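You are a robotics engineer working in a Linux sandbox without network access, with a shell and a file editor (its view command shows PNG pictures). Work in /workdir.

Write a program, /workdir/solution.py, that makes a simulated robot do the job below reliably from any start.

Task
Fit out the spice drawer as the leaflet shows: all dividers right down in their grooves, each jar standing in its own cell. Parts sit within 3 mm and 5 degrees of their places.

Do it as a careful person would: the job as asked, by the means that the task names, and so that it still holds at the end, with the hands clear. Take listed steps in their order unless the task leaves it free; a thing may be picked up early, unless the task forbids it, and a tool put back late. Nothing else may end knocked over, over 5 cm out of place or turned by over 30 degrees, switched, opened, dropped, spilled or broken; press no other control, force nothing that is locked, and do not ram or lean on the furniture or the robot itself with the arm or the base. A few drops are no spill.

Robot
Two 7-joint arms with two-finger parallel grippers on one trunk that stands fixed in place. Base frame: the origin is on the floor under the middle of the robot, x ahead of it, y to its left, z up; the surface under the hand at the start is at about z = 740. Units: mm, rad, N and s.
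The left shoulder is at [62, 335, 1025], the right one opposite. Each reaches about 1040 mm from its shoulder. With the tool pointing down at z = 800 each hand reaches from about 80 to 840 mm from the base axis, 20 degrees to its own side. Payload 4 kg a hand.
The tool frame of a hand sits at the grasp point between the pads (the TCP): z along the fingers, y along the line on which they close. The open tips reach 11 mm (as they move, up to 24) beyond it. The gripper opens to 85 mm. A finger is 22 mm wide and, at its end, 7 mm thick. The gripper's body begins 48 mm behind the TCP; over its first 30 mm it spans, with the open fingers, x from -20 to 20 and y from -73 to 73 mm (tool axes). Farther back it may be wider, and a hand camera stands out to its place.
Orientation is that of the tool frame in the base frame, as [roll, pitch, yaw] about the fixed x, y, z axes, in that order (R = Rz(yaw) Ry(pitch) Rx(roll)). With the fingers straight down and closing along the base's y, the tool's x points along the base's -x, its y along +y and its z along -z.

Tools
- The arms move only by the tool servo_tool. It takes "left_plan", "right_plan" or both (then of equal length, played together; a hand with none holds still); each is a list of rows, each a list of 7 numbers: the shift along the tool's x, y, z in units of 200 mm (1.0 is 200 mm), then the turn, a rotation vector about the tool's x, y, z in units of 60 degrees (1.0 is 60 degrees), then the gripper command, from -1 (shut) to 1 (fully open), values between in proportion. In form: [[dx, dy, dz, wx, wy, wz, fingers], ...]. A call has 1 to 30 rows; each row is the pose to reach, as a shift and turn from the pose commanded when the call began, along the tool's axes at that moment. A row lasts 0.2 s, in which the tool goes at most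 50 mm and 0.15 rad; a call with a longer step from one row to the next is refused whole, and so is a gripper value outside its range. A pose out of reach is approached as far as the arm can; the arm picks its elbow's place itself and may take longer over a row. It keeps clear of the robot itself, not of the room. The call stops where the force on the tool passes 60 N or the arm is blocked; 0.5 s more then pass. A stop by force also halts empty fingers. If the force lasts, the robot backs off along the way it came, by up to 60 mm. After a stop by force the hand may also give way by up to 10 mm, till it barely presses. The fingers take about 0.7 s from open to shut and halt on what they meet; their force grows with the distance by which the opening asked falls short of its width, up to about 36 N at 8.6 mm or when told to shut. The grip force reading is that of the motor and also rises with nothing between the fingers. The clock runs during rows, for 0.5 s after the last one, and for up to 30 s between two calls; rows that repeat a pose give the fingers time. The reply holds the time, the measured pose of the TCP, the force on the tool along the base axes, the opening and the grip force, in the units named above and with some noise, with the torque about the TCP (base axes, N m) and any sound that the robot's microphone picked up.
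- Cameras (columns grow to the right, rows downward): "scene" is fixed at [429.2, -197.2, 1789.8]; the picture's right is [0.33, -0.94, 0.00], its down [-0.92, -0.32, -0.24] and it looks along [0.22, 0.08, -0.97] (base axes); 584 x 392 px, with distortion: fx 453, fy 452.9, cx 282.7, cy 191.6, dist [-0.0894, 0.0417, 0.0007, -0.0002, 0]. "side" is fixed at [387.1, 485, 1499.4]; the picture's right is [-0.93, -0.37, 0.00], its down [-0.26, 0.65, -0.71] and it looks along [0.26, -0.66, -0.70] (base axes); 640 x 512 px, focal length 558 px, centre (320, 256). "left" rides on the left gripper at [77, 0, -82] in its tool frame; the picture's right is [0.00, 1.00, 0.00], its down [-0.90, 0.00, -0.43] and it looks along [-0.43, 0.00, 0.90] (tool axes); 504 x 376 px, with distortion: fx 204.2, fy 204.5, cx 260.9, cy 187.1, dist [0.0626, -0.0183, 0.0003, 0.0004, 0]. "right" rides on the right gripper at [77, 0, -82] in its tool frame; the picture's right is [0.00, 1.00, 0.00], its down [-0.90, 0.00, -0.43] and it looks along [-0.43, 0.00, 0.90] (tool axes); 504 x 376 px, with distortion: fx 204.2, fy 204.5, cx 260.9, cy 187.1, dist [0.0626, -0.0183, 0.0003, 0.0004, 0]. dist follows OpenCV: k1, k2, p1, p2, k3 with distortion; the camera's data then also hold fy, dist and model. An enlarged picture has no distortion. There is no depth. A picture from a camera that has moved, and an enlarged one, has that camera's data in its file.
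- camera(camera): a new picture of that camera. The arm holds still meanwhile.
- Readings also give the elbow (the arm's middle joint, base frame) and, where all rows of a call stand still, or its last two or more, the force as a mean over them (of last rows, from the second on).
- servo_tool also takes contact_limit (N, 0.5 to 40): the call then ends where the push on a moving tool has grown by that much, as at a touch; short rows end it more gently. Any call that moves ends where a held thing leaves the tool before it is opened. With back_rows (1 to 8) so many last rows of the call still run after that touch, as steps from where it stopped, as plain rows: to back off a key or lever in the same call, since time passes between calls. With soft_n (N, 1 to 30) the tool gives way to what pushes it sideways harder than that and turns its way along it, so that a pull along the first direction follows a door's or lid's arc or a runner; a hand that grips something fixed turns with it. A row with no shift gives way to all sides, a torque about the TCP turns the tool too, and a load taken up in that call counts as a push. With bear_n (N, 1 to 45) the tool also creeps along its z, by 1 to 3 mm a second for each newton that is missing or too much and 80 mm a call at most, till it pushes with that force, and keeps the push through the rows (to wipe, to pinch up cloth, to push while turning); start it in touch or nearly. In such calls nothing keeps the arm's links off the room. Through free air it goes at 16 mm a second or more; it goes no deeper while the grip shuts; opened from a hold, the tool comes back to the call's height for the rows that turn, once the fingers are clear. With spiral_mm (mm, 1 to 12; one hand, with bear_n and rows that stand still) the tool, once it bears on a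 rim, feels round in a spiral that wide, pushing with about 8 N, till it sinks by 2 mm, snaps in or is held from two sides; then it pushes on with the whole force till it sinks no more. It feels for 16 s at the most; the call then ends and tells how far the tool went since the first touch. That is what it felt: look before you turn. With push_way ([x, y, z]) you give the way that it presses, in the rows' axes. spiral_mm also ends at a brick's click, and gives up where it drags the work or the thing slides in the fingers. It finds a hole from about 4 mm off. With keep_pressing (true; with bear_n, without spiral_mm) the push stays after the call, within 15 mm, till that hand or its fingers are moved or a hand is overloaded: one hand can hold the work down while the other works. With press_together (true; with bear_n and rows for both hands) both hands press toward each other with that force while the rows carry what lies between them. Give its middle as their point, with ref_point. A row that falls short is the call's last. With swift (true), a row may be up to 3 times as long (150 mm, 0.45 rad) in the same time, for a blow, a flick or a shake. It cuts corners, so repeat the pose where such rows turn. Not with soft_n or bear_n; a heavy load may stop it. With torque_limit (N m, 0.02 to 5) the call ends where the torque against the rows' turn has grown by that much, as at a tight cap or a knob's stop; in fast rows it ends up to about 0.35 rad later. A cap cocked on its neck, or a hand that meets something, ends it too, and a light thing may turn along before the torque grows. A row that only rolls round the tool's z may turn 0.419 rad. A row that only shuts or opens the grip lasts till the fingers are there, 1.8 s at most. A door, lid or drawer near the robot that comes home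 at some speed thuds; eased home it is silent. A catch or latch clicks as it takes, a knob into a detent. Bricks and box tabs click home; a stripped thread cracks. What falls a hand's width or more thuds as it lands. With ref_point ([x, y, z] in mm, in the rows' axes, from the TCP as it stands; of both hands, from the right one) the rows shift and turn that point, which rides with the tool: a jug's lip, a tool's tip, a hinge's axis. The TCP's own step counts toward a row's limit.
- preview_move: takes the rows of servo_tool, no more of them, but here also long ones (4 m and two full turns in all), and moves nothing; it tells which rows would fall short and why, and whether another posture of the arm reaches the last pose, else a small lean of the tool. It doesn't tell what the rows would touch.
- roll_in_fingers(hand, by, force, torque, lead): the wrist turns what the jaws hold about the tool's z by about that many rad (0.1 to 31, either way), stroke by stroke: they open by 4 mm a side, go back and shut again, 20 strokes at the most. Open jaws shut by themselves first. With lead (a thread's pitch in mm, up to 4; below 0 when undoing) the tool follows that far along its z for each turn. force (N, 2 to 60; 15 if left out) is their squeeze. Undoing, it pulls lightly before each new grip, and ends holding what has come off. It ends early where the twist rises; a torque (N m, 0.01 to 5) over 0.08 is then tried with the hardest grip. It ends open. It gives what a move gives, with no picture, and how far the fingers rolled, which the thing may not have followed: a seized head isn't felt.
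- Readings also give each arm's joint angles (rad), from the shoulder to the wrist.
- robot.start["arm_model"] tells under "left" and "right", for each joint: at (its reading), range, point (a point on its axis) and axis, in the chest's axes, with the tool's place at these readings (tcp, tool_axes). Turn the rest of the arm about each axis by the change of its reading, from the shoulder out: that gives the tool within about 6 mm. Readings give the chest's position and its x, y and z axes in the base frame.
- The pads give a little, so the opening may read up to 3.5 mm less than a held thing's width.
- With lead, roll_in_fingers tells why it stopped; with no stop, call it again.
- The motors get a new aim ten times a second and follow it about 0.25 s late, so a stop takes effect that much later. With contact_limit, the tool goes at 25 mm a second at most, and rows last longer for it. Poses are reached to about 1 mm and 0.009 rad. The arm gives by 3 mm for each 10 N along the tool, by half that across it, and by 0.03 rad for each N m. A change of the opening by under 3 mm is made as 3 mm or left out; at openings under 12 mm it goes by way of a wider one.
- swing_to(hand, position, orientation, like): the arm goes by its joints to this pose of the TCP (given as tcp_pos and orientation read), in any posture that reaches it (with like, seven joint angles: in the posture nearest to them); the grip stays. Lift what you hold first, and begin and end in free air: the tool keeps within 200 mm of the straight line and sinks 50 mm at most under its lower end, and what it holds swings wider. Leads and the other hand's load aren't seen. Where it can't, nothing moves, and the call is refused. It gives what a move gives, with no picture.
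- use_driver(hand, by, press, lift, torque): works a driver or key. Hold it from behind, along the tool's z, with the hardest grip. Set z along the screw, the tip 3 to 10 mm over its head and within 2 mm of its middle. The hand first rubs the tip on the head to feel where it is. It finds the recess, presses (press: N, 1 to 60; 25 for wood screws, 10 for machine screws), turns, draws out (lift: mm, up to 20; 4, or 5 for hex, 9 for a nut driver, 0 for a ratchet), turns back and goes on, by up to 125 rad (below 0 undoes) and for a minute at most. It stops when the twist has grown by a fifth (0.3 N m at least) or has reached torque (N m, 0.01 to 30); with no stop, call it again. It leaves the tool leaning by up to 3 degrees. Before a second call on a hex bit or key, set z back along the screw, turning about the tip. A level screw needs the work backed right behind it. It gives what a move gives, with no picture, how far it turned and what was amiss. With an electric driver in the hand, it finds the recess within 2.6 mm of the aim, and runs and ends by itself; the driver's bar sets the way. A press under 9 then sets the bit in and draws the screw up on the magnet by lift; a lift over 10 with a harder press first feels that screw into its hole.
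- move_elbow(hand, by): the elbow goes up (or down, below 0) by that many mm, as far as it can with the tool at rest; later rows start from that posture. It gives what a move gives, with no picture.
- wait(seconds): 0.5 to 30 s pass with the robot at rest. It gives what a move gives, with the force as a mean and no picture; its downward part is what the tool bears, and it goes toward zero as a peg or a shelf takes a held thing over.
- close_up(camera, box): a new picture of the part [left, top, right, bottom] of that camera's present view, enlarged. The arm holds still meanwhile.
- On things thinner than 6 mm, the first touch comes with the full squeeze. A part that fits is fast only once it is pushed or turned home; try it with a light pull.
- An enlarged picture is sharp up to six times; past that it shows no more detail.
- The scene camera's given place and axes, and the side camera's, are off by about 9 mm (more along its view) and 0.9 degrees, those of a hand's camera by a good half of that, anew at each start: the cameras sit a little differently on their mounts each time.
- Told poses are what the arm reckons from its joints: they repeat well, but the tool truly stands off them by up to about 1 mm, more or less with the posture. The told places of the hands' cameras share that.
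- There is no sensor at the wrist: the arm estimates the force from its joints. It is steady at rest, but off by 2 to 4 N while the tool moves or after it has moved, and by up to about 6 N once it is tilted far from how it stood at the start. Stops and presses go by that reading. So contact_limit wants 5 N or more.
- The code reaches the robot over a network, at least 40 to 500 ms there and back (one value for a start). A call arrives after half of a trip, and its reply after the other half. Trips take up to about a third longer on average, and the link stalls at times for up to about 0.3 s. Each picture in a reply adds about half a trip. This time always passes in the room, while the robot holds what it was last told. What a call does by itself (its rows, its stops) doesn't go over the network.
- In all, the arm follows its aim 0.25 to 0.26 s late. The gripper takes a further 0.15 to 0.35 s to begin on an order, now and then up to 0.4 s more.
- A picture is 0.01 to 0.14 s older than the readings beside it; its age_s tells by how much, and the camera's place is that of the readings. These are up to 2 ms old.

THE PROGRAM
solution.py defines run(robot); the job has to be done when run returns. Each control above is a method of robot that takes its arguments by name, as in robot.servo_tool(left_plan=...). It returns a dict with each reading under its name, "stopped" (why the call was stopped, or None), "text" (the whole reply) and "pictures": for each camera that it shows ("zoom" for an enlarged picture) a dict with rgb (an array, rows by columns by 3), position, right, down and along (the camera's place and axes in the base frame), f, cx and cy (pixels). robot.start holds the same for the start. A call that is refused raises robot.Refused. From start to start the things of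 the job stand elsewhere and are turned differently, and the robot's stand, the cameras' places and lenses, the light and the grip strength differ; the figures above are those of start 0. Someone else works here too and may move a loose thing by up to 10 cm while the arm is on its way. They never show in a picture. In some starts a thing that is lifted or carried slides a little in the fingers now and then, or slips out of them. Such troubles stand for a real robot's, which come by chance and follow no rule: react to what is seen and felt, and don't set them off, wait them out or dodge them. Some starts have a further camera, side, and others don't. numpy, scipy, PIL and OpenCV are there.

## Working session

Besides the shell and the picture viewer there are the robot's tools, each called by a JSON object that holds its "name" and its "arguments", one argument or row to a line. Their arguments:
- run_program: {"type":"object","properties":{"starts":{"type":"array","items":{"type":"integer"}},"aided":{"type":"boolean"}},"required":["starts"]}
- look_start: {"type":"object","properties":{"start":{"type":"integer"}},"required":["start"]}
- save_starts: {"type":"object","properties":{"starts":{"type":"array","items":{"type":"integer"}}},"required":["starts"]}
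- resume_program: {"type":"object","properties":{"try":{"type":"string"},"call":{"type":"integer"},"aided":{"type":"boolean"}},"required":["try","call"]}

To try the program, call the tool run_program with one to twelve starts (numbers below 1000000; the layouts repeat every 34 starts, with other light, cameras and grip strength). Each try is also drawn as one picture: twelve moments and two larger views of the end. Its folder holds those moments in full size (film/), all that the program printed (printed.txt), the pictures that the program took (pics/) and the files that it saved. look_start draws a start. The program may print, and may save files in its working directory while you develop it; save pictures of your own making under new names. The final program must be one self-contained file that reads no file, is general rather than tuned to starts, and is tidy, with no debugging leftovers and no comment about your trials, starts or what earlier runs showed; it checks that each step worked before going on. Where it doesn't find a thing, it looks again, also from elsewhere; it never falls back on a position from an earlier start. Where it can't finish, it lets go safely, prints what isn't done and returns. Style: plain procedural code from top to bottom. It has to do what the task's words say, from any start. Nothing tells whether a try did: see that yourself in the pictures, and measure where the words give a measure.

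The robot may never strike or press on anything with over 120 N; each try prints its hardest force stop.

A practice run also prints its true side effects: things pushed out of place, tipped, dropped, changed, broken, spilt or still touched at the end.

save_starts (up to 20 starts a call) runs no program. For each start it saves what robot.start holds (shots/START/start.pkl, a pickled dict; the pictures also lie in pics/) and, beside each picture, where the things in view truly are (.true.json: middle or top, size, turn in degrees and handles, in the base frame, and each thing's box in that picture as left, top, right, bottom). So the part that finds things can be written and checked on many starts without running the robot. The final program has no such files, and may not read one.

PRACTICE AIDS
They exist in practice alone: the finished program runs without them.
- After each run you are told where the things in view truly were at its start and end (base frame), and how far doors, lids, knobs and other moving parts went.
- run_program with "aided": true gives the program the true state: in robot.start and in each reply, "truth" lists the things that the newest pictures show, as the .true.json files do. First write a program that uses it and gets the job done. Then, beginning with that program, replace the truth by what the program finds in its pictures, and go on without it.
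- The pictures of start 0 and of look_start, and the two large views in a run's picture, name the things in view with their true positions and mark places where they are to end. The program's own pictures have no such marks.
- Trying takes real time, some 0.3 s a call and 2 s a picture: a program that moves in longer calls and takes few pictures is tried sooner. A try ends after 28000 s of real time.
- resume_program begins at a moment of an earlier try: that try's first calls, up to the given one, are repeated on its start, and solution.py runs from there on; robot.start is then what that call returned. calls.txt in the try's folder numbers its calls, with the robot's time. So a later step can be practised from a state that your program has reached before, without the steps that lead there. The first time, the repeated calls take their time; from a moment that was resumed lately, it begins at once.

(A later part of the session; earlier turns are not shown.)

```bash
cd /workdir && ls && wc -l src/*.py && cat mk.sh sum.sh && cat src/a_head.py src/b_see.py
```

```text
dev
mk.sh
old
pics
runs
sh.sh
shots
solution.py
src
start0
sum.sh
tmp
  353 src/a_head.py
  269 src/b_see.py
  172 src/c_move.py
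  327 src/d_find.py
  199 src/e_plan.py
  376 src/g_job.py
 1696 total
#!/bin/sh
cd /workdir && cat src/*.py dev/dbg.py ${1:+dev/$1} > solution.py && python3 -c "import solution" && wc -l solution.py
#!/bin/sh
for r in /workdir/runs/$1_*; do echo "=== $(basename $r) $(grep -c SEATED $r/printed.txt) seated $(grep -E '^END' $r/printed.txt)"; /workdir/sh.sh $(basename $r) ${2:-170} | grep -E "^(TROUBLE|Setback|INJ|FINAL|Not|Trace|.*Error|.*MEET|SWING)"; done
"""Fits out the spice drawer: three long dividers, four short ones, then the four jars.

Poses are 4x4 matrices in the base frame (mm, rad). The drawer's frame lies on the mat under the
middle of its inside, x to the right as seen from its front, y to its back. The frame of a divider
or jar lies in the middle of its top, with x along the divider.
"""
from functools import lru_cache
from itertools import product

import cv2
import numpy as np
from scipy.ndimage import gaussian_filter1d
from scipy.optimize import least_squares
from scipy.spatial.transform import Rotation

# The kit.
TABLE_Z, MAT_Z = 740.0, 754.0
PITCH = 54.0
HALF_U, HALF_V, WALL, WALL_TOP, FLOOR = 132.0, 105.0, 12.0, 76.0, 12.0
GROOVE, MOUTH = 6.8, 10.8
PANEL_HALF, PANEL_BACK, PANEL_FRONT, PANEL_TOP = 157.0, -117.0, -136.0, 92.0
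LENGTH = {"long": 270.0, "short": 216.0}
SLOTS = {"long": (-81.0, -27.0, 27.0, 81.0), "short": (-54.0, 0.0, 54.0)}
THICK, DIVIDER_HEIGHT = 6.0, 56.0
JARS = ("chili", "mustard", "parsley", "pepper")
KINDS = (*LENGTH, *JARS)
JAR_RADIUS, JAR_HEIGHT = 22.0, 90.0
ENTRY = WALL_TOP - FLOOR  # a part is this far above its seat as it enters the drawer
SEATED = 3.5  # a part that is seen this near to its place is in it
SURE = 0.75  # a part is found when this much of its outline shows
LABEL = (-40.5, -67.0)
# Lowest and highest log(red / green), log(blue / green) and log(brightness) of each colour.
COLOURS = {"long": ((0.0, -0.55, 4.2), (0.33, -0.15, 6)), "short": ((0.2, -0.92, 3.1), (0.78, -0.1, 5.25)),
           "chili": ((0.7, -0.7, 3.5), (2, 0.2, 6)), "mustard": ((0, -4, 4.0), (0.55, -0.8, 6)),
           "parsley": ((-0.8, -1.3, 3.3), (-0.16, -0.4, 6)), "pepper": ((-0.02, -0.28, 2.5), (0.26, 0.06, 4.6)),
           "white": ((-0.15, -0.17, 4.6), (0.25, 0.15, 6))}
FLOOR_HUE = np.exp([0.15, 0, -0.29])

# The robot.
HANDS = ("left", "right")
SIDE, OTHER = {"left": 1, "right": -1}, {"left": "right", "right": "left"}
SHOULDER = {"left": np.array([62.0, 335.0, 1025.0]), "right": np.array([62.0, -335.0, 1025.0])}
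UPPER_ARM, FOREARM, WRIST_TO_TCP = 420.8, 314.4, 309.5
WRIST_REACH, WRIST_BEND, MAX_HEADING = 714.0, 1.95, 1.95
EASY_POSTURE = [-0.4, 0.3, 0.2, 1.6, 0.0, 1.4, 0.0]
OPEN = 85.0
PICK_PLAY, HANDOVER_PLAY = 11.0, 16.0  # the jaws go round a part this much wider than it is
SQUEEZE = 6.5  # and are then told to shut to this much less than its width
PUSH_GAP, PUSH_GIVE = 7.0, 5.0  # the fingers come down this far from a wall, and yield so much as they push it
GRAZE = 2.0  # the fingertips may be aimed this near to the mat and the drawer's floor
CLEAR_Z = MAT_Z + FLOOR + JAR_HEIGHT + 28  # whatever is carried passes above this height
JAR_LIFT = 40.0  # but a jar first goes over the mat at this height, clear of the racks' holders
MAX_SETBACKS = 6  # in a row, with no further part fitted


class Setback(Exception):
    """A step has not worked."""


# ---------------------------------------------------------------- geometry

def nudge(six):
    """The pose, or stack of poses, for a shift and a rotation vector."""
    six = np.array(six, float)
    pose = np.tile(np.eye(4), (*six.shape[:-1], 1, 1))
    turn = Rotation.from_rotvec(six[..., 3:].reshape(-1, 3)).as_matrix()
    pose[..., :3, :3], pose[..., :3, 3] = turn.reshape(*six.shape[:-1], 3, 3), six[..., :3]
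    return pose


def frame(position=(0, 0, 0), turn=(0, 0, 0)):
    return nudge([*position, *turn])


def upright(x, y, z, yaw=0.0):
    return frame((x, y, z), (0, 0, yaw))


def grid(*values):
    """The poses for all combinations of these values of the six freedoms."""
    return nudge(np.stack(np.meshgrid(*values), -1).reshape(-1, 6))


def combined(*stacks):
    """The products of one pose from each of these stacks, for all choices."""
    poses = np.eye(4)[None]
    for stack in stacks:
        poses = (poses[:, None] @ np.reshape(stack, (-1, 4, 4))).reshape(-1, 4, 4)
    return poses


def spread(limit, step):
    return step * np.arange(-int(limit / step), int(limit / step) + 1)


def inverse(pose):
    return np.linalg.inv(pose)


def apply(pose, points):
    moved = np.atleast_2d(points) @ pose[..., :3, :3].swapaxes(-1, -2) + pose[..., None, :3, 3]
    return moved if np.ndim(points) > 1 else moved[..., 0, :]


def turn_of(pose):
    return Rotation.from_matrix(pose[:3, :3]).as_rotvec()


def yaw_of(pose):
    return np.arctan2(pose[..., 1, 0], pose[..., 0, 0])


def wrap(angle, period=2 * np.pi):
    return (angle + period / 2) % period - period / 2


def raised(pose, by):
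    return frame((0, 0, by)) @ pose


def at_height(pose, z):
    return raised(pose, z - pose[2, 3])


def gap_between(a, b):
    """Distance and angle between two poses."""
    return np.linalg.norm(a[:3, 3] - b[:3, 3]), np.linalg.norm(turn_of(inverse(a) @ b))


def hand_pose(position, heading, lean, cant=0.0):
    """Fingers down, the camera on the side of `heading`, the wrist leaning away from that side and canted."""
    pose = frame(position)
    pose[:3, :3] = Rotation.from_euler("xyz", (np.pi + cant, -lean, heading)).as_matrix()
    return pose


def angles_of(pose):
    """Heading, lean and cant of a hand."""
    return np.array([yaw_of(pose), np.arcsin(np.clip(pose[2, 0], -1, 1)), np.arctan2(-pose[2, 1], -pose[2, 2])])


# ---------------------------------------------------------------- shapes

def height_of(kind):
    return JAR_HEIGHT if kind in JARS else DIVIDER_HEIGHT


def width_in(kind, grip):
    """How wide a part is between the fingers, for the tool's pose in its frame or its pose in the tool's."""
    return 2 * JAR_RADIUS if kind in JARS else THICK if abs(grip[1, 1]) > 0.7 else DIVIDER_HEIGHT


def middle_of(kind, pose):
    return pose[..., :3, 3] - height_of(kind) / 2 * pose[..., :3, 2]


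def upside_down(kind):
    return frame((0, 0, -height_of(kind)), (np.pi, 0, 0))


def places_of(kind):
    """Where the leaflet puts parts of this kind, in the drawer's frame."""
    top = FLOOR + height_of(kind)
    if kind == "long":
        return [upright(0, PITCH * k, top) for k in (1, 0, -1)]
    if kind == "short":
        return [upright(PITCH * k, 0, top, np.pi / 2) for k in (-1.5, -0.5, 0.5, 1.5)]
    return [upright(PITCH * (JARS.index(kind) - 2), 1.5 * PITCH, top)]


def box(pose, low, high, is_round=False):
    return pose, np.array(low, float), np.array(high, float), is_round


def drawer_boxes(pose):
    u, v = HALF_U + WALL, HALF_V + WALL
    return [box(pose, (HALF_U, -v, 0), (u, v, WALL_TOP)), box(pose, (-u, -v, 0), (-HALF_U, v, WALL_TOP)),
            box(pose, (-u, HALF_V, 0), (u, v, WALL_TOP)), box(pose, (-u, -v, 0), (u, -HALF_V, WALL_TOP)),
            box(pose, (-PANEL_HALF, PANEL_FRONT, 0), (PANEL_HALF, PANEL_BACK, PANEL_TOP)),
            box(pose, (-u, -v, 0), (u, v, FLOOR - GRAZE))]


def ground_boxes(middle):
    """The table, and as much of the mat as is sure to lie around the drawer."""
    return [box(np.eye(4), (-3000, -3000, 0), (3000, 3000, TABLE_Z - 2)),
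            box(upright(*middle[:2], 0), (-100, -340, 0), (100, 340, MAT_Z - 2))]


def part_box(kind, pose):
    x, y = (JAR_RADIUS, JAR_RADIUS) if kind in JARS else (LENGTH[kind] / 2, THICK / 2)
    return box(pose, (-x, -y, -height_of(kind)), (x, y, 0), kind in JARS)


def lowest_of(kind, pose):
    """The height of a part's lowest point."""
    if kind in JARS:
        upness = np.abs(pose[..., 2, 2]).clip(0, 1)
        return middle_of(kind, pose)[..., 2] - JAR_HEIGHT / 2 * upness - JAR_RADIUS * np.sqrt(1 - upness ** 2)
    return middle_of(kind, pose)[..., 2] - np.abs(pose[..., 2, :3]) @ (LENGTH[kind], THICK, DIVIDER_HEIGHT) / 2


def body_points(kind):
    """Points on the middle plane of a divider, or on the axis of a jar."""
    if kind in JARS:
        return np.array([(0, 0, z) for z in range(-75, -10, 15)], float)
    return np.array(list(product(np.linspace(-0.45, 0.45, 19) * LENGTH[kind], [0], (-3, -28, -53))))


def tip_depth(opening):
    """How far the finger tips reach beyond the TCP."""
    return np.sqrt(57.15 ** 2 - (opening / 2 - 5.7) ** 2) - 32.8


def gripper_boxes(pose, opening):
    tip, y = tip_depth(opening), opening / 2
    boxes = [box(pose, (-21, -74, -130), (21, 74, -50)), box(pose, (-42, -42, -340), (42, 42, -80))]
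    for side in (-1, 1):
        for x, inner, outer, back, front in ((12.5, y - 1, y + 14, tip - 40, tip + 2),
                                             (21, min(y - 3, 8), y + 42, -60, tip - 37)):
            low, high = sorted((side * inner, side * outer))
            boxes.append(box(pose, (-x, low, back), (x, high, front)))
    return boxes


@lru_cache
def gripper_points(opening):
    """Points on the outline of the gripper and its camera, in the tool frame."""
    tip, y = tip_depth(opening), opening / 2
    rings = np.array([(11, y, tip), (11, y + 7, tip), (10, y + 13, tip - 7), (10, y + 13, tip - 22),
                      (12, y + 14, tip - 37), (14, y + 29, tip - 45), (14, y + 32, tip - 51),
                      (14, 0.6 * y + 45, -50), (14, 0.2 * y + 62, -64), (38, 38, -85), (42, 42, -130), (42, 42, -200)])
    rings = [*rings, *(rings[1:] + rings[:-1]) / 2, (20, y + 12, tip - 42), (20, 30, -50)]
    points = [(a * x, b * y, z) for x, y, z in rings for a in (-1, 0, 1) for b in (-1, 1)]
    return np.array(points + list(product((-60, 65, 98), (-18, 18), [-72])))


def distances(points, boxes):
    """Every point's distance from the nearest of the boxes; below 0 inside one."""
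    nearest = np.full(points.shape[:-1], np.inf)
    for pose, low, high, is_round in boxes:
        local = (points - pose[:3, 3]) @ pose[:3, :3]
        gaps = np.maximum(low - local, local - high)
        if is_round:
            gaps[..., 0], gaps[..., 1] = np.hypot(local[..., 0], local[..., 1]) - high[0], -high[0]
        nearest = np.minimum(nearest, np.linalg.norm(np.maximum(gaps, 0), axis=-1) + np.minimum(gaps.max(-1), 0))
    return nearest


def clearance(poses, points, boxes):
    """For a pose, or each of a stack, how far the points that it carries stay from the boxes."""
    return distances(apply(poses, points), boxes).min(-1)


def line(start, end, faces=((0, 0, 1), (0, 0, 1)), bright=(0, 0, 0), spacing=5.0):
    """Samples of a straight edge: rows of point, direction, way to the brighter side, and the two faces' normals."""
    start, end = np.array(start, float), np.array(end, float)
    length = np.linalg.norm(end - start)
    count = max(1, round(length / spacing))
    return [(start + (end - start) * (k + 0.5) / count, (end - start) / length, bright, *faces)
            for k in range(count)]


def patch(xs, ys, zs, normal):
    """Samples of a surface, in rows like those of an edge but with no direction."""
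    return [(point, (0, 0, 0), (0, 0, 0), normal, normal) for point in product(xs, ys, zs)]


def moved_edges(pose, edges):
    edges = edges @ pose[:3, :3].T
    edges[:, 0] += pose[:3, 3]
    return edges


def divider_edges(kind):
    """All edges of a divider and of its slots, and its surfaces."""
    half, rows, (x, y, z) = LENGTH[kind] / 2, [], np.eye(3)
    slots_up = 1 if kind == "long" else -1
    for up in (1, -1):
        level = (up - 1) * DIVIDER_HEIGHT / 2 * z
        mouths = [slot + side * MOUTH / 2 for slot in SLOTS[kind] for side in (-1, 1) if up == slots_up]
        ends = sorted([-half, half] + mouths)
        for start, end in zip(ends[::2], ends[1::2]):
            for side, at in ((-1, start), (1, end)):
                rim = level + side * THICK / 2 * y
                rows += line(rim + (start + 2) * x, rim + (end - 2) * x, (up * z, side * y), spacing=7)
                rows += line(level + at * x - y, level + at * x + y, (up * z, up * z), spacing=0.7)
    for face, side in product((-1, 1), (-1, 1)):
        middle = face * THICK / 2 * y - DIVIDER_HEIGHT / 2 * z
        corner = middle + side * half * x
        rows += line(corner - 25 * z, corner + 25 * z, (face * y, side * x), spacing=4)
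        for slot in SLOTS[kind]:
            flank = middle + (slot + side * GROOVE / 2) * x
            rows += line(flank + slots_up * 4 * z, flank + slots_up * 24 * z, (face * y, face * y), spacing=7)
    solid = [at for at in np.linspace(5 - half, half - 5, 21) if np.abs(np.subtract(SLOTS[kind], at)).min() > 8]
    for side in (-1, 1):
        rows += patch(solid, [side * THICK / 2], [-14, -42], side * y)
        rows += patch(solid, [0], [(side - 1) * DIVIDER_HEIGHT / 2], side * z)
    return np.array(rows, float)


def jar_edges():
    """The rims, label, flanks and surfaces of a jar, as they show to a camera on the side of its x."""
    rows, (x, _, z) = [], np.eye(3)
    for angle in np.radians(np.arange(0, 360, 10)):
        out = np.array([np.cos(angle), np.sin(angle), 0])
        for radius, level, face, bright in ((21.2, 0, z, 0 * z), (21, 2 - JAR_HEIGHT, -z, 0 * z),
                                            (JAR_RADIUS, LABEL[0], out, -z), (JAR_RADIUS, LABEL[1], out, z)):
            rows.append((radius * out + level * z, np.cross(z, out), bright, face, out))
    for side in (-1, 1):
        flank = JAR_RADIUS * np.array([0.1, side * 0.99, 0])
        rows += line(flank - 3 * z, flank - (JAR_HEIGHT - 5) * z, [x / 4] * 2, spacing=5)
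        rows += patch((-11, 0, 11), (-11, 0, 11), [(side - 1) * JAR_HEIGHT / 2], side * z)
    rows += patch([19], (-11, 0, 11), (-8, -20, -32, -76), x / 3)
    return np.array(rows, float)


@lru_cache
def part_edges(kind):
    return jar_edges() if kind in JARS else divider_edges(kind)


def drawer_edges(fitted):
    """Rims, front panel and empty grooves of the drawer, and the tops of the dividers that are fitted in it."""
    rows, taken = [], [place[:2, 3] for kind, place in fitted if kind not in JARS]
    for across, along, half, cells in ((0, 1, HALF_U, 4), (1, 0, HALF_V, 5)):
        out, side_way, up = np.eye(3)[[across, along, 2]]
        for side in (-1, 1):
            face, end = side * half * out, (cells * PITCH / 2 - 4) * side_way
            if across == 0 or side == 1:
                rim = face + side * WALL * out + WALL_TOP * up
                rows += line(rim - end, rim + end, bright=-side * out)
            for k in np.arange(cells) - (cells - 1) / 2:
                middle = face + k * PITCH * side_way + WALL_TOP * up
                rows += line(middle - 19 * side_way, middle + 19 * side_way, bright=side * out)
            for k in np.arange(cells - 1) - (cells - 2) / 2:
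< truncated lines 360-376 >
...top))
    return np.concatenate(edges)


# ---------------------------------------------------------------- pictures

def make_view(picture, mount=np.eye(4), gains=(1, 1, 1), hands=()):
    """An undistorted picture with its camera's pose as told and as corrected; `hands` are boxes that hide things."""
    left, _, right = np.linalg.svd(np.array([picture["right"], picture["down"], picture["along"]]).T)
    told = frame(picture["position"])
    told[:3, :3] = left @ right
    image, size = picture["rgb"] * np.float32(gains), picture["rgb"].shape[1::-1]
    f, centre = np.array([picture["f"], picture.get("fy", picture["f"])]), np.array([picture["cx"], picture["cy"]]) - 0.5
    inside = np.pad(np.ones((size[1] - 8, size[0] - 8), np.uint8), 4)
    if picture.get("dist") is not None:
        lens = np.array([[f[0], 0, centre[0]], [0, f[1], centre[1]], [0, 0, 1]])
        maps = cv2.initUndistortRectifyMap(lens, np.array(picture["dist"], float), None, lens, size, cv2.CV_32FC1)
        image = cv2.remap(image, *maps, cv2.INTER_CUBIC, borderMode=cv2.BORDER_REPLICATE)
        inside &= cv2.remap(inside, *maps, cv2.INTER_NEAREST)
    return {"told": told, "pose": told @ mount, "image": image, "inside": inside > 0, "f": f, "centre": centre,
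            "hands": list(hands)}


def project(view, points):
    """Pixels of base-frame points; those that are not in front of the camera land far outside."""
    local = (points - view["pose"][:3, 3]) @ view["pose"][:3, :3]
    pixels = local[..., :2] / np.maximum(local[..., 2:], 1e-3) * view["f"] + view["centre"]
    return np.where(local[..., 2:] > 10, np.clip(pixels, -9999, 9999), -9999)


def pixel_index(view, pixels):
    rows, columns = view["inside"].shape
    return (np.clip(pixels[..., 1] + 0.5, 0, rows - 1).astype(int),
            np.clip(pixels[..., 0] + 0.5, 0, columns - 1).astype(int))


def colours_at(view, pixels):
    flat = pixels.reshape(len(pixels), -1, 2).astype(np.float32)
    colours = cv2.remap(view["image"], flat, None, cv2.INTER_LINEAR, borderMode=cv2.BORDER_REPLICATE)
    return colours.reshape(*pixels.shape[:-1], 3)


def in_sight(view, points, boxes=()):
    """Which points lie inside the picture with neither a hand nor one of the boxes before them."""
    seen = view["inside"][pixel_index(view, project(view, points))]
    for pose, low, high, _ in [*boxes, *view["hands"]]:
        to_box = inverse(pose)
        start = apply(to_box, points)
        way = apply(to_box, view["pose"][:3, 3]) - start + 1e-9
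        first, second = (low + 0.3 - start) / way, (high - 0.3 - start) / way
        enter, leave = np.minimum(first, second).max(1), np.maximum(first, second).min(1)
        seen &= (leave <= np.maximum(enter, 0)) | (enter >= 1)
    return seen


def model_of(kind):
    return {"edges": part_edges(kind), "colour": kind, "round": kind in JARS, "least": 0.1, "boxes": []}


def drawer_model(fitted):
    return {"edges": drawer_edges(fitted), "colour": "white", "round": False, "least": 0.3,
            "boxes": drawer_boxes(np.eye(4)) + [part_box(kind, place) for kind, place in fitted]}


def colour_mask(view, colour):
    if colour not in view:
        red, green, blue = np.log(np.maximum(cv2.GaussianBlur(view["image"], (0, 0), 0.7), 0) + 2).transpose(2, 0, 1)
        hue = np.dstack([red - green, blue - green, np.maximum(red, green)])
        view[colour] = cv2.inRange(hue, *COLOURS[colour]) > 0
    return view[colour]


def facing(view, model, poses):
    """The camera's place in a model's frame, the spin that turns a round model to it, and which edges face it."""
    eye = ((view["pose"][:3, 3] - poses[:, :3, 3])[:, None] @ poses[:, :3, :3])[:, 0]
    spin = np.tile(np.eye(4), (len(poses), 1, 1))
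    if model["round"]:
        away = np.hypot(eye[:, 0], eye[:, 1]) + 1e-9
        spin[:, 0, 0], spin[:, 1, 0] = eye[:, :2].T / away
        spin[:, 1, 1], spin[:, 0, 1] = spin[:, 0, 0], -spin[:, 1, 0]
        eye = np.stack([away, 0 * away, eye[:, 2]], 1)
    point, _, _, one, other = model["edges"].transpose(1, 0, 2)
    height = np.maximum(eye @ one.T - (point * one).sum(1), eye @ other.T - (point * other).sum(1))
    return spin, height > 0.1 * np.linalg.norm(eye, axis=1, keepdims=True)


def edge_distances(view):
    """For each of eight directions, every pixel's distance from the nearest edge of that direction."""
    if "distances" not in view:
        smooth = 50 * np.log(cv2.GaussianBlur(np.maximum(view["image"], 0), (0, 0), 1.0) + 60)
        dx, dy = cv2.Sobel(smooth, -1, 1, 0), cv2.Sobel(smooth, -1, 0, 1)
        strongest = np.hypot(dx, dy).argmax(2)[..., None]
        dx, dy = (np.take_along_axis(d, strongest, 2)[..., 0] for d in (dx, dy))
        edges = cv2.Canny((16 * dx).astype(np.int16), (16 * dy).astype(np.int16), 80, 140, L2gradient=True) > 0
        angle = np.arctan2(dx, -dy)
        masks = [edges & (np.abs(wrap(angle - k * np.pi / 8, np.pi)) < 0.33) for k in range(8)]
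        view["distances"] = np.array([cv2.distanceTransform((~mask).astype(np.uint8), cv2.DIST_L2, 3)
                                      for mask in masks])
    return view["distances"]


def score_poses(views, model, poses, tolerance):
    """For each pose, how well the pictures have the model's colour, and edges within `tolerance` mm of its edges."""
    total, count = np.zeros((len(poses), 2)), np.zeros((len(poses), 2))
    point, direction = model["edges"][:, :2].transpose(1, 2, 0).astype(np.float32)
    is_edge = direction.any(0)
    sorts = np.stack([is_edge, ~is_edge], 1).astype(np.float32)
    for view in views:
        to_camera = inverse(view["pose"])
        reach = max(1.5, tolerance * view["f"][0] / max(np.median(apply(to_camera, poses[:, :3, 3])[:, 2]), 80))
        near = np.clip(1 - edge_distances(view) / reach, 0, 1)
        colour = cv2.dilate(colour_mask(view, model["colour"]).astype(np.float32), np.ones((int(reach) | 1,) * 2))
        near = np.array([layer - 0.5 * cv2.blur(layer, (int(4 * reach + 9),) * 2) for layer in near] + [colour])
        for first in range(0, len(poses), 4000):
            some = slice(first, first + 4000)
            spin, seen = facing(view, model, poses[some])
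            local = (to_camera @ poses[some] @ spin).astype(np.float32)
            where, way = local[:, :3, :3] @ point + local[:, :3, 3:], local[:, :3, :3] @ direction
            ray = where[:, :2] / np.maximum(where[:, 2:], 1)
            way = way[:, :2] - ray * way[:, 2:]
            layer = np.where(is_edge, np.rint(np.arctan2(way[:, 1], way[:, 0]) * (8 / np.pi)).astype(int) % 8, 8)
            row, column = pixel_index(view, ray.transpose(0, 2, 1) * view["f"] + view["centre"])
            inside = view["inside"][row, column]
            total[some] += (near[layer, row, column] * (seen & inside)) @ sorts
            count[some] += (seen * (0.5 + 0.5 * inside)) @ sorts
    return total / (count + 1) @ (1, 0.6)


def thinned(model, samples):
    return {**model, "edges": model["edges"][np.unique(np.linspace(0, len(model["edges"]) - 1, samples).astype(int))]}


def best_apart(model, poses, scores, count, apart):
    """Up to `count` of the best poses, none within `apart` mm of a better one."""
    order, chosen = np.argsort(-scores)[:10000], []
    marks = poses[order, :3] @ np.array([[0, 0, 0, 1], [0, 0, -50, 1], [0 if model["round"] else 80, 0, 0, 1]]).T
    while len(order) and len(chosen) < count:
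        chosen.append(order[0])
        left = np.square(marks - marks[0]).sum(1).max(1) > apart ** 2
        order, marks = order[left], marks[left]
    return poses[chosen]


def search(views, model, poses, wander, tolerance, keep=6):
    """The best matches near the poses. Ever fewer are kept and improved by ever smaller steps, at first of `wander`."""
    rough, dice = thinned(model, 100), np.random.default_rng(0)
    scores = score_poses(views, rough, poses, tolerance)
    for scale, count in ((0.7, 40), (0.5, 25), (0.4, 15), (0.3, 8), (0.2, 5), (0.2, 3), (0.12, 2), (0.08, 2)):
        poses = best_apart(model, poses, scores, keep * count, 1.2 * tolerance)
        steps = dice.normal(size=(max(25, 200 // count), 6)) * wander * scale
        steps *= dice.random(steps.shape) < 0.6
        tried = poses[:, None] @ nudge(np.r_[np.zeros((1, 6)), steps])
        scores = score_poses(views, rough if count > 8 else model, tried.reshape(-1, 4, 4), tolerance * scale)
        scores = scores.reshape(len(poses), -1)
        poses, scores = tried[np.arange(len(poses)), scores.argmax(1)], scores.max(1)
    return best_apart(model, poses, scores, keep, 3)


def visible_samples(view, pose, model, boxes):
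    """The model's samples that a view shows: those of its edges, and the points of its surfaces."""
    spin, seen = facing(view, model, pose[None])
    rows = moved_edges(spin[0], model["edges"][seen[0]])
    boxes = [*boxes, *((pose @ place, *shape) for place, *shape in model["boxes"])]
    rows = rows[in_sight(view, apply(pose, rows[:, 0]), boxes)]
    return rows[rows[:, 1].any(1)], rows[~rows[:, 1].any(1), 0]


def credit(views, model, pose, boxes):
    """From 1, for a pose at which enough of the model shows and has its colour, down toward 0."""
    shown, hits = 0, []
    for view in views:
        edges, points = visible_samples(view, pose, model, boxes)
        shown += len(edges) / len(model["edges"]) / len(views)
        hits += list(colour_mask(view, model["colour"])[pixel_index(view, project(view, apply(pose, points)))])
    return min(1, 0.2 + (sum(hits) + 1) / (len(hits) + 1)) * min(1, shown / model["least"])


def match_edges(view, pose, model, boxes, reach):
    """Looks up to `reach` pixels across each visible edge sample for a step in colour.

    Returns the samples, the steps' pixels, the search directions, and which steps were found.
    """
    edges = visible_samples(view, pose, model, boxes)[0]
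    if not len(edges):
        return edges, np.zeros((0, 2)), np.zeros((0, 2)), np.zeros(0, bool)
    point, direction, bright = moved_edges(pose, edges).transpose(1, 0, 2)[:3]
    pixel = project(view, point)
    along = project(view, point + direction) - pixel
    along /= np.linalg.norm(along, axis=1, keepdims=True) + 1e-9
    across = np.stack([-along[:, 1], along[:, 0]], 1)
    steps = np.arange(-reach - 2, reach + 2.01, 0.25)
    strips = (pixel[:, None, None] + steps[:, None, None] * across[:, None, None]
              + np.arange(-1.5, 2)[:, None] * along[:, None, None])
    slope = 4 * gaussian_filter1d(colours_at(view, strips).mean(2), 2.5, axis=1, order=1)
    sign = np.sign(((project(view, point + bright) - pixel) * across).sum(1))[:, None]
    strength = np.where(sign == 0, np.linalg.norm(slope, axis=2), np.maximum(sign * slope.sum(2), 0) / 1.7)
    peak = (strength >= np.roll(strength, 1, 1)) & (strength > np.roll(strength, -1, 1)) & (np.abs(steps) <= reach)
    merit = peak * (strength > 2.5) * np.sqrt(strength) * np.exp(-(steps / reach) ** 2)
    best, row = np.clip(merit.argmax(1), 1, len(steps) - 2), np.arange(len(edges))
    before, top, after = (strength[row, best + k] for k in (-1, 0, 1))
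    shift = steps[best] + 0.125 * (before - after) / np.minimum(before - 2 * top + after, -1e-6)
    return edges, pixel + np.clip(shift, -reach, reach)[:, None] * across, across, merit.max(1) > 0


def edge_misses(view, pose, matches):
    edges, pixels, across, found = matches
    return ((project(view, apply(pose, edges[found, 0])) - pixels[found]) * across[found]).sum(1)


def fit_pose(views, model, guess, slack, boxes=(), reaches=(4, 3, 2, 2)):
    """Moves a model from `guess` onto the pictures' edges; `slack` is how far each of its six freedoms may be off.

    Returns the pose and the share of the visible edge samples that then agree.
    """
    slack, change = np.array(slack, float), np.zeros(6)

    def misses(x):
        pose = guess @ nudge(x * slack)
        return np.concatenate([edge_misses(view, pose, found) for view, found in zip(views, matches)])

    for reach in reaches:
        matches = [match_edges(view, guess @ nudge(change * slack), model, boxes, reach) for view in views]
        if sum(found[3].sum() for found in matches) < 15:
            return guess, 0.0
        for _ in range(3):
            miss = misses(change)
            slope = np.stack([(misses(change + 0.01 * axis) - miss) / 0.01 for axis in np.eye(6)], 1)
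            weight = 4 * min(1, 100 / len(miss)) / (1 + (3 * miss / reach) ** 2)
            change -= np.linalg.solve(slope.T * weight @ slope + np.eye(6), slope.T * weight @ miss + change)
    agreeing = (np.abs(misses(change)) < 0.9).sum()
    return guess @ nudge(change * slack), agreeing / sum(len(found[3]) for found in matches)


def fits_among(views, model, poses, slack, boxes=()):
    """The fits from these first guesses, as (pose, merit), the best first. Wrong colours take from the merit."""
    fits = [fit_pose(views, model, pose, slack, boxes) for pose in poses]
    fits = [(pose, share * credit(views, model, pose, boxes)) for pose, share in fits]
    return sorted(fits, key=lambda fit: -fit[1])


def certainty(views, model, pose, boxes):
    """How sure it is that a divider is at a pose: its ends and slots have to show there as well as its long edges."""
    shown, agreeing = np.zeros(3), np.zeros(3)
    for view in views:
        edges, _, _, found = matches = match_edges(view, pose, model, boxes, 2)
        shown += np.abs(edges[:, 1]).sum(0)
        agreeing += np.abs(edges[found, 1][np.abs(edge_misses(view, pose, matches)) < 0.9]).sum(0)
    in_view = min(1, shown.sum() / (0.3 * len(views) * len(model["edges"])))
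    return (agreeing / (shown + 1)) @ (0.5, 0, 0.5) * in_view * credit(views, model, pose, boxes)


def solve_mount(views, poses, model, drawer):
    """The camera's offset on its mount, and the drawer's pose, that suit its poses in all views together."""
    slack = np.array([6, 6, 6, 0.012, 0.012, 0.012, 50, 50, 1.0, 0.002, 0.002, 0.3])
    matches = [match_edges(view, pose, model, (), 2) for view, pose in zip(views, poses)]

    def misses(x):
        mount, pose = nudge((x * slack)[:6]), drawer @ nudge((x * slack)[6:])
        return np.concatenate([edge_misses({**view, "pose": view["told"] @ mount}, pose, found)
                               for view, found in zip(views, matches)] + [3 * x])

    x = least_squares(misses, np.zeros(12), loss="soft_l1", f_scale=1.0).x
    return nudge((x * slack)[:6]), drawer @ nudge((x * slack)[6:]), np.percentile(np.abs(misses(x)), 85)


def colour_gains(views, poses):
    """Gains for red, green and blue that take out a camera's colour cast, from views of the empty drawer's floor."""
    floor = np.array(list(product(spread(50, 25), spread(50, 25), [FLOOR])))
    colours = np.concatenate([colours_at(view, project(view, apply(pose, floor))) for view, pose in zip(views, poses)])
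    colours = colours[(colours.max(1) < 250) & (colours.min(1) > 40)]
    return FLOOR_HUE / np.median(colours / colours[:, 1:2], 0) if len(colours) > 20 else np.ones(3)
```

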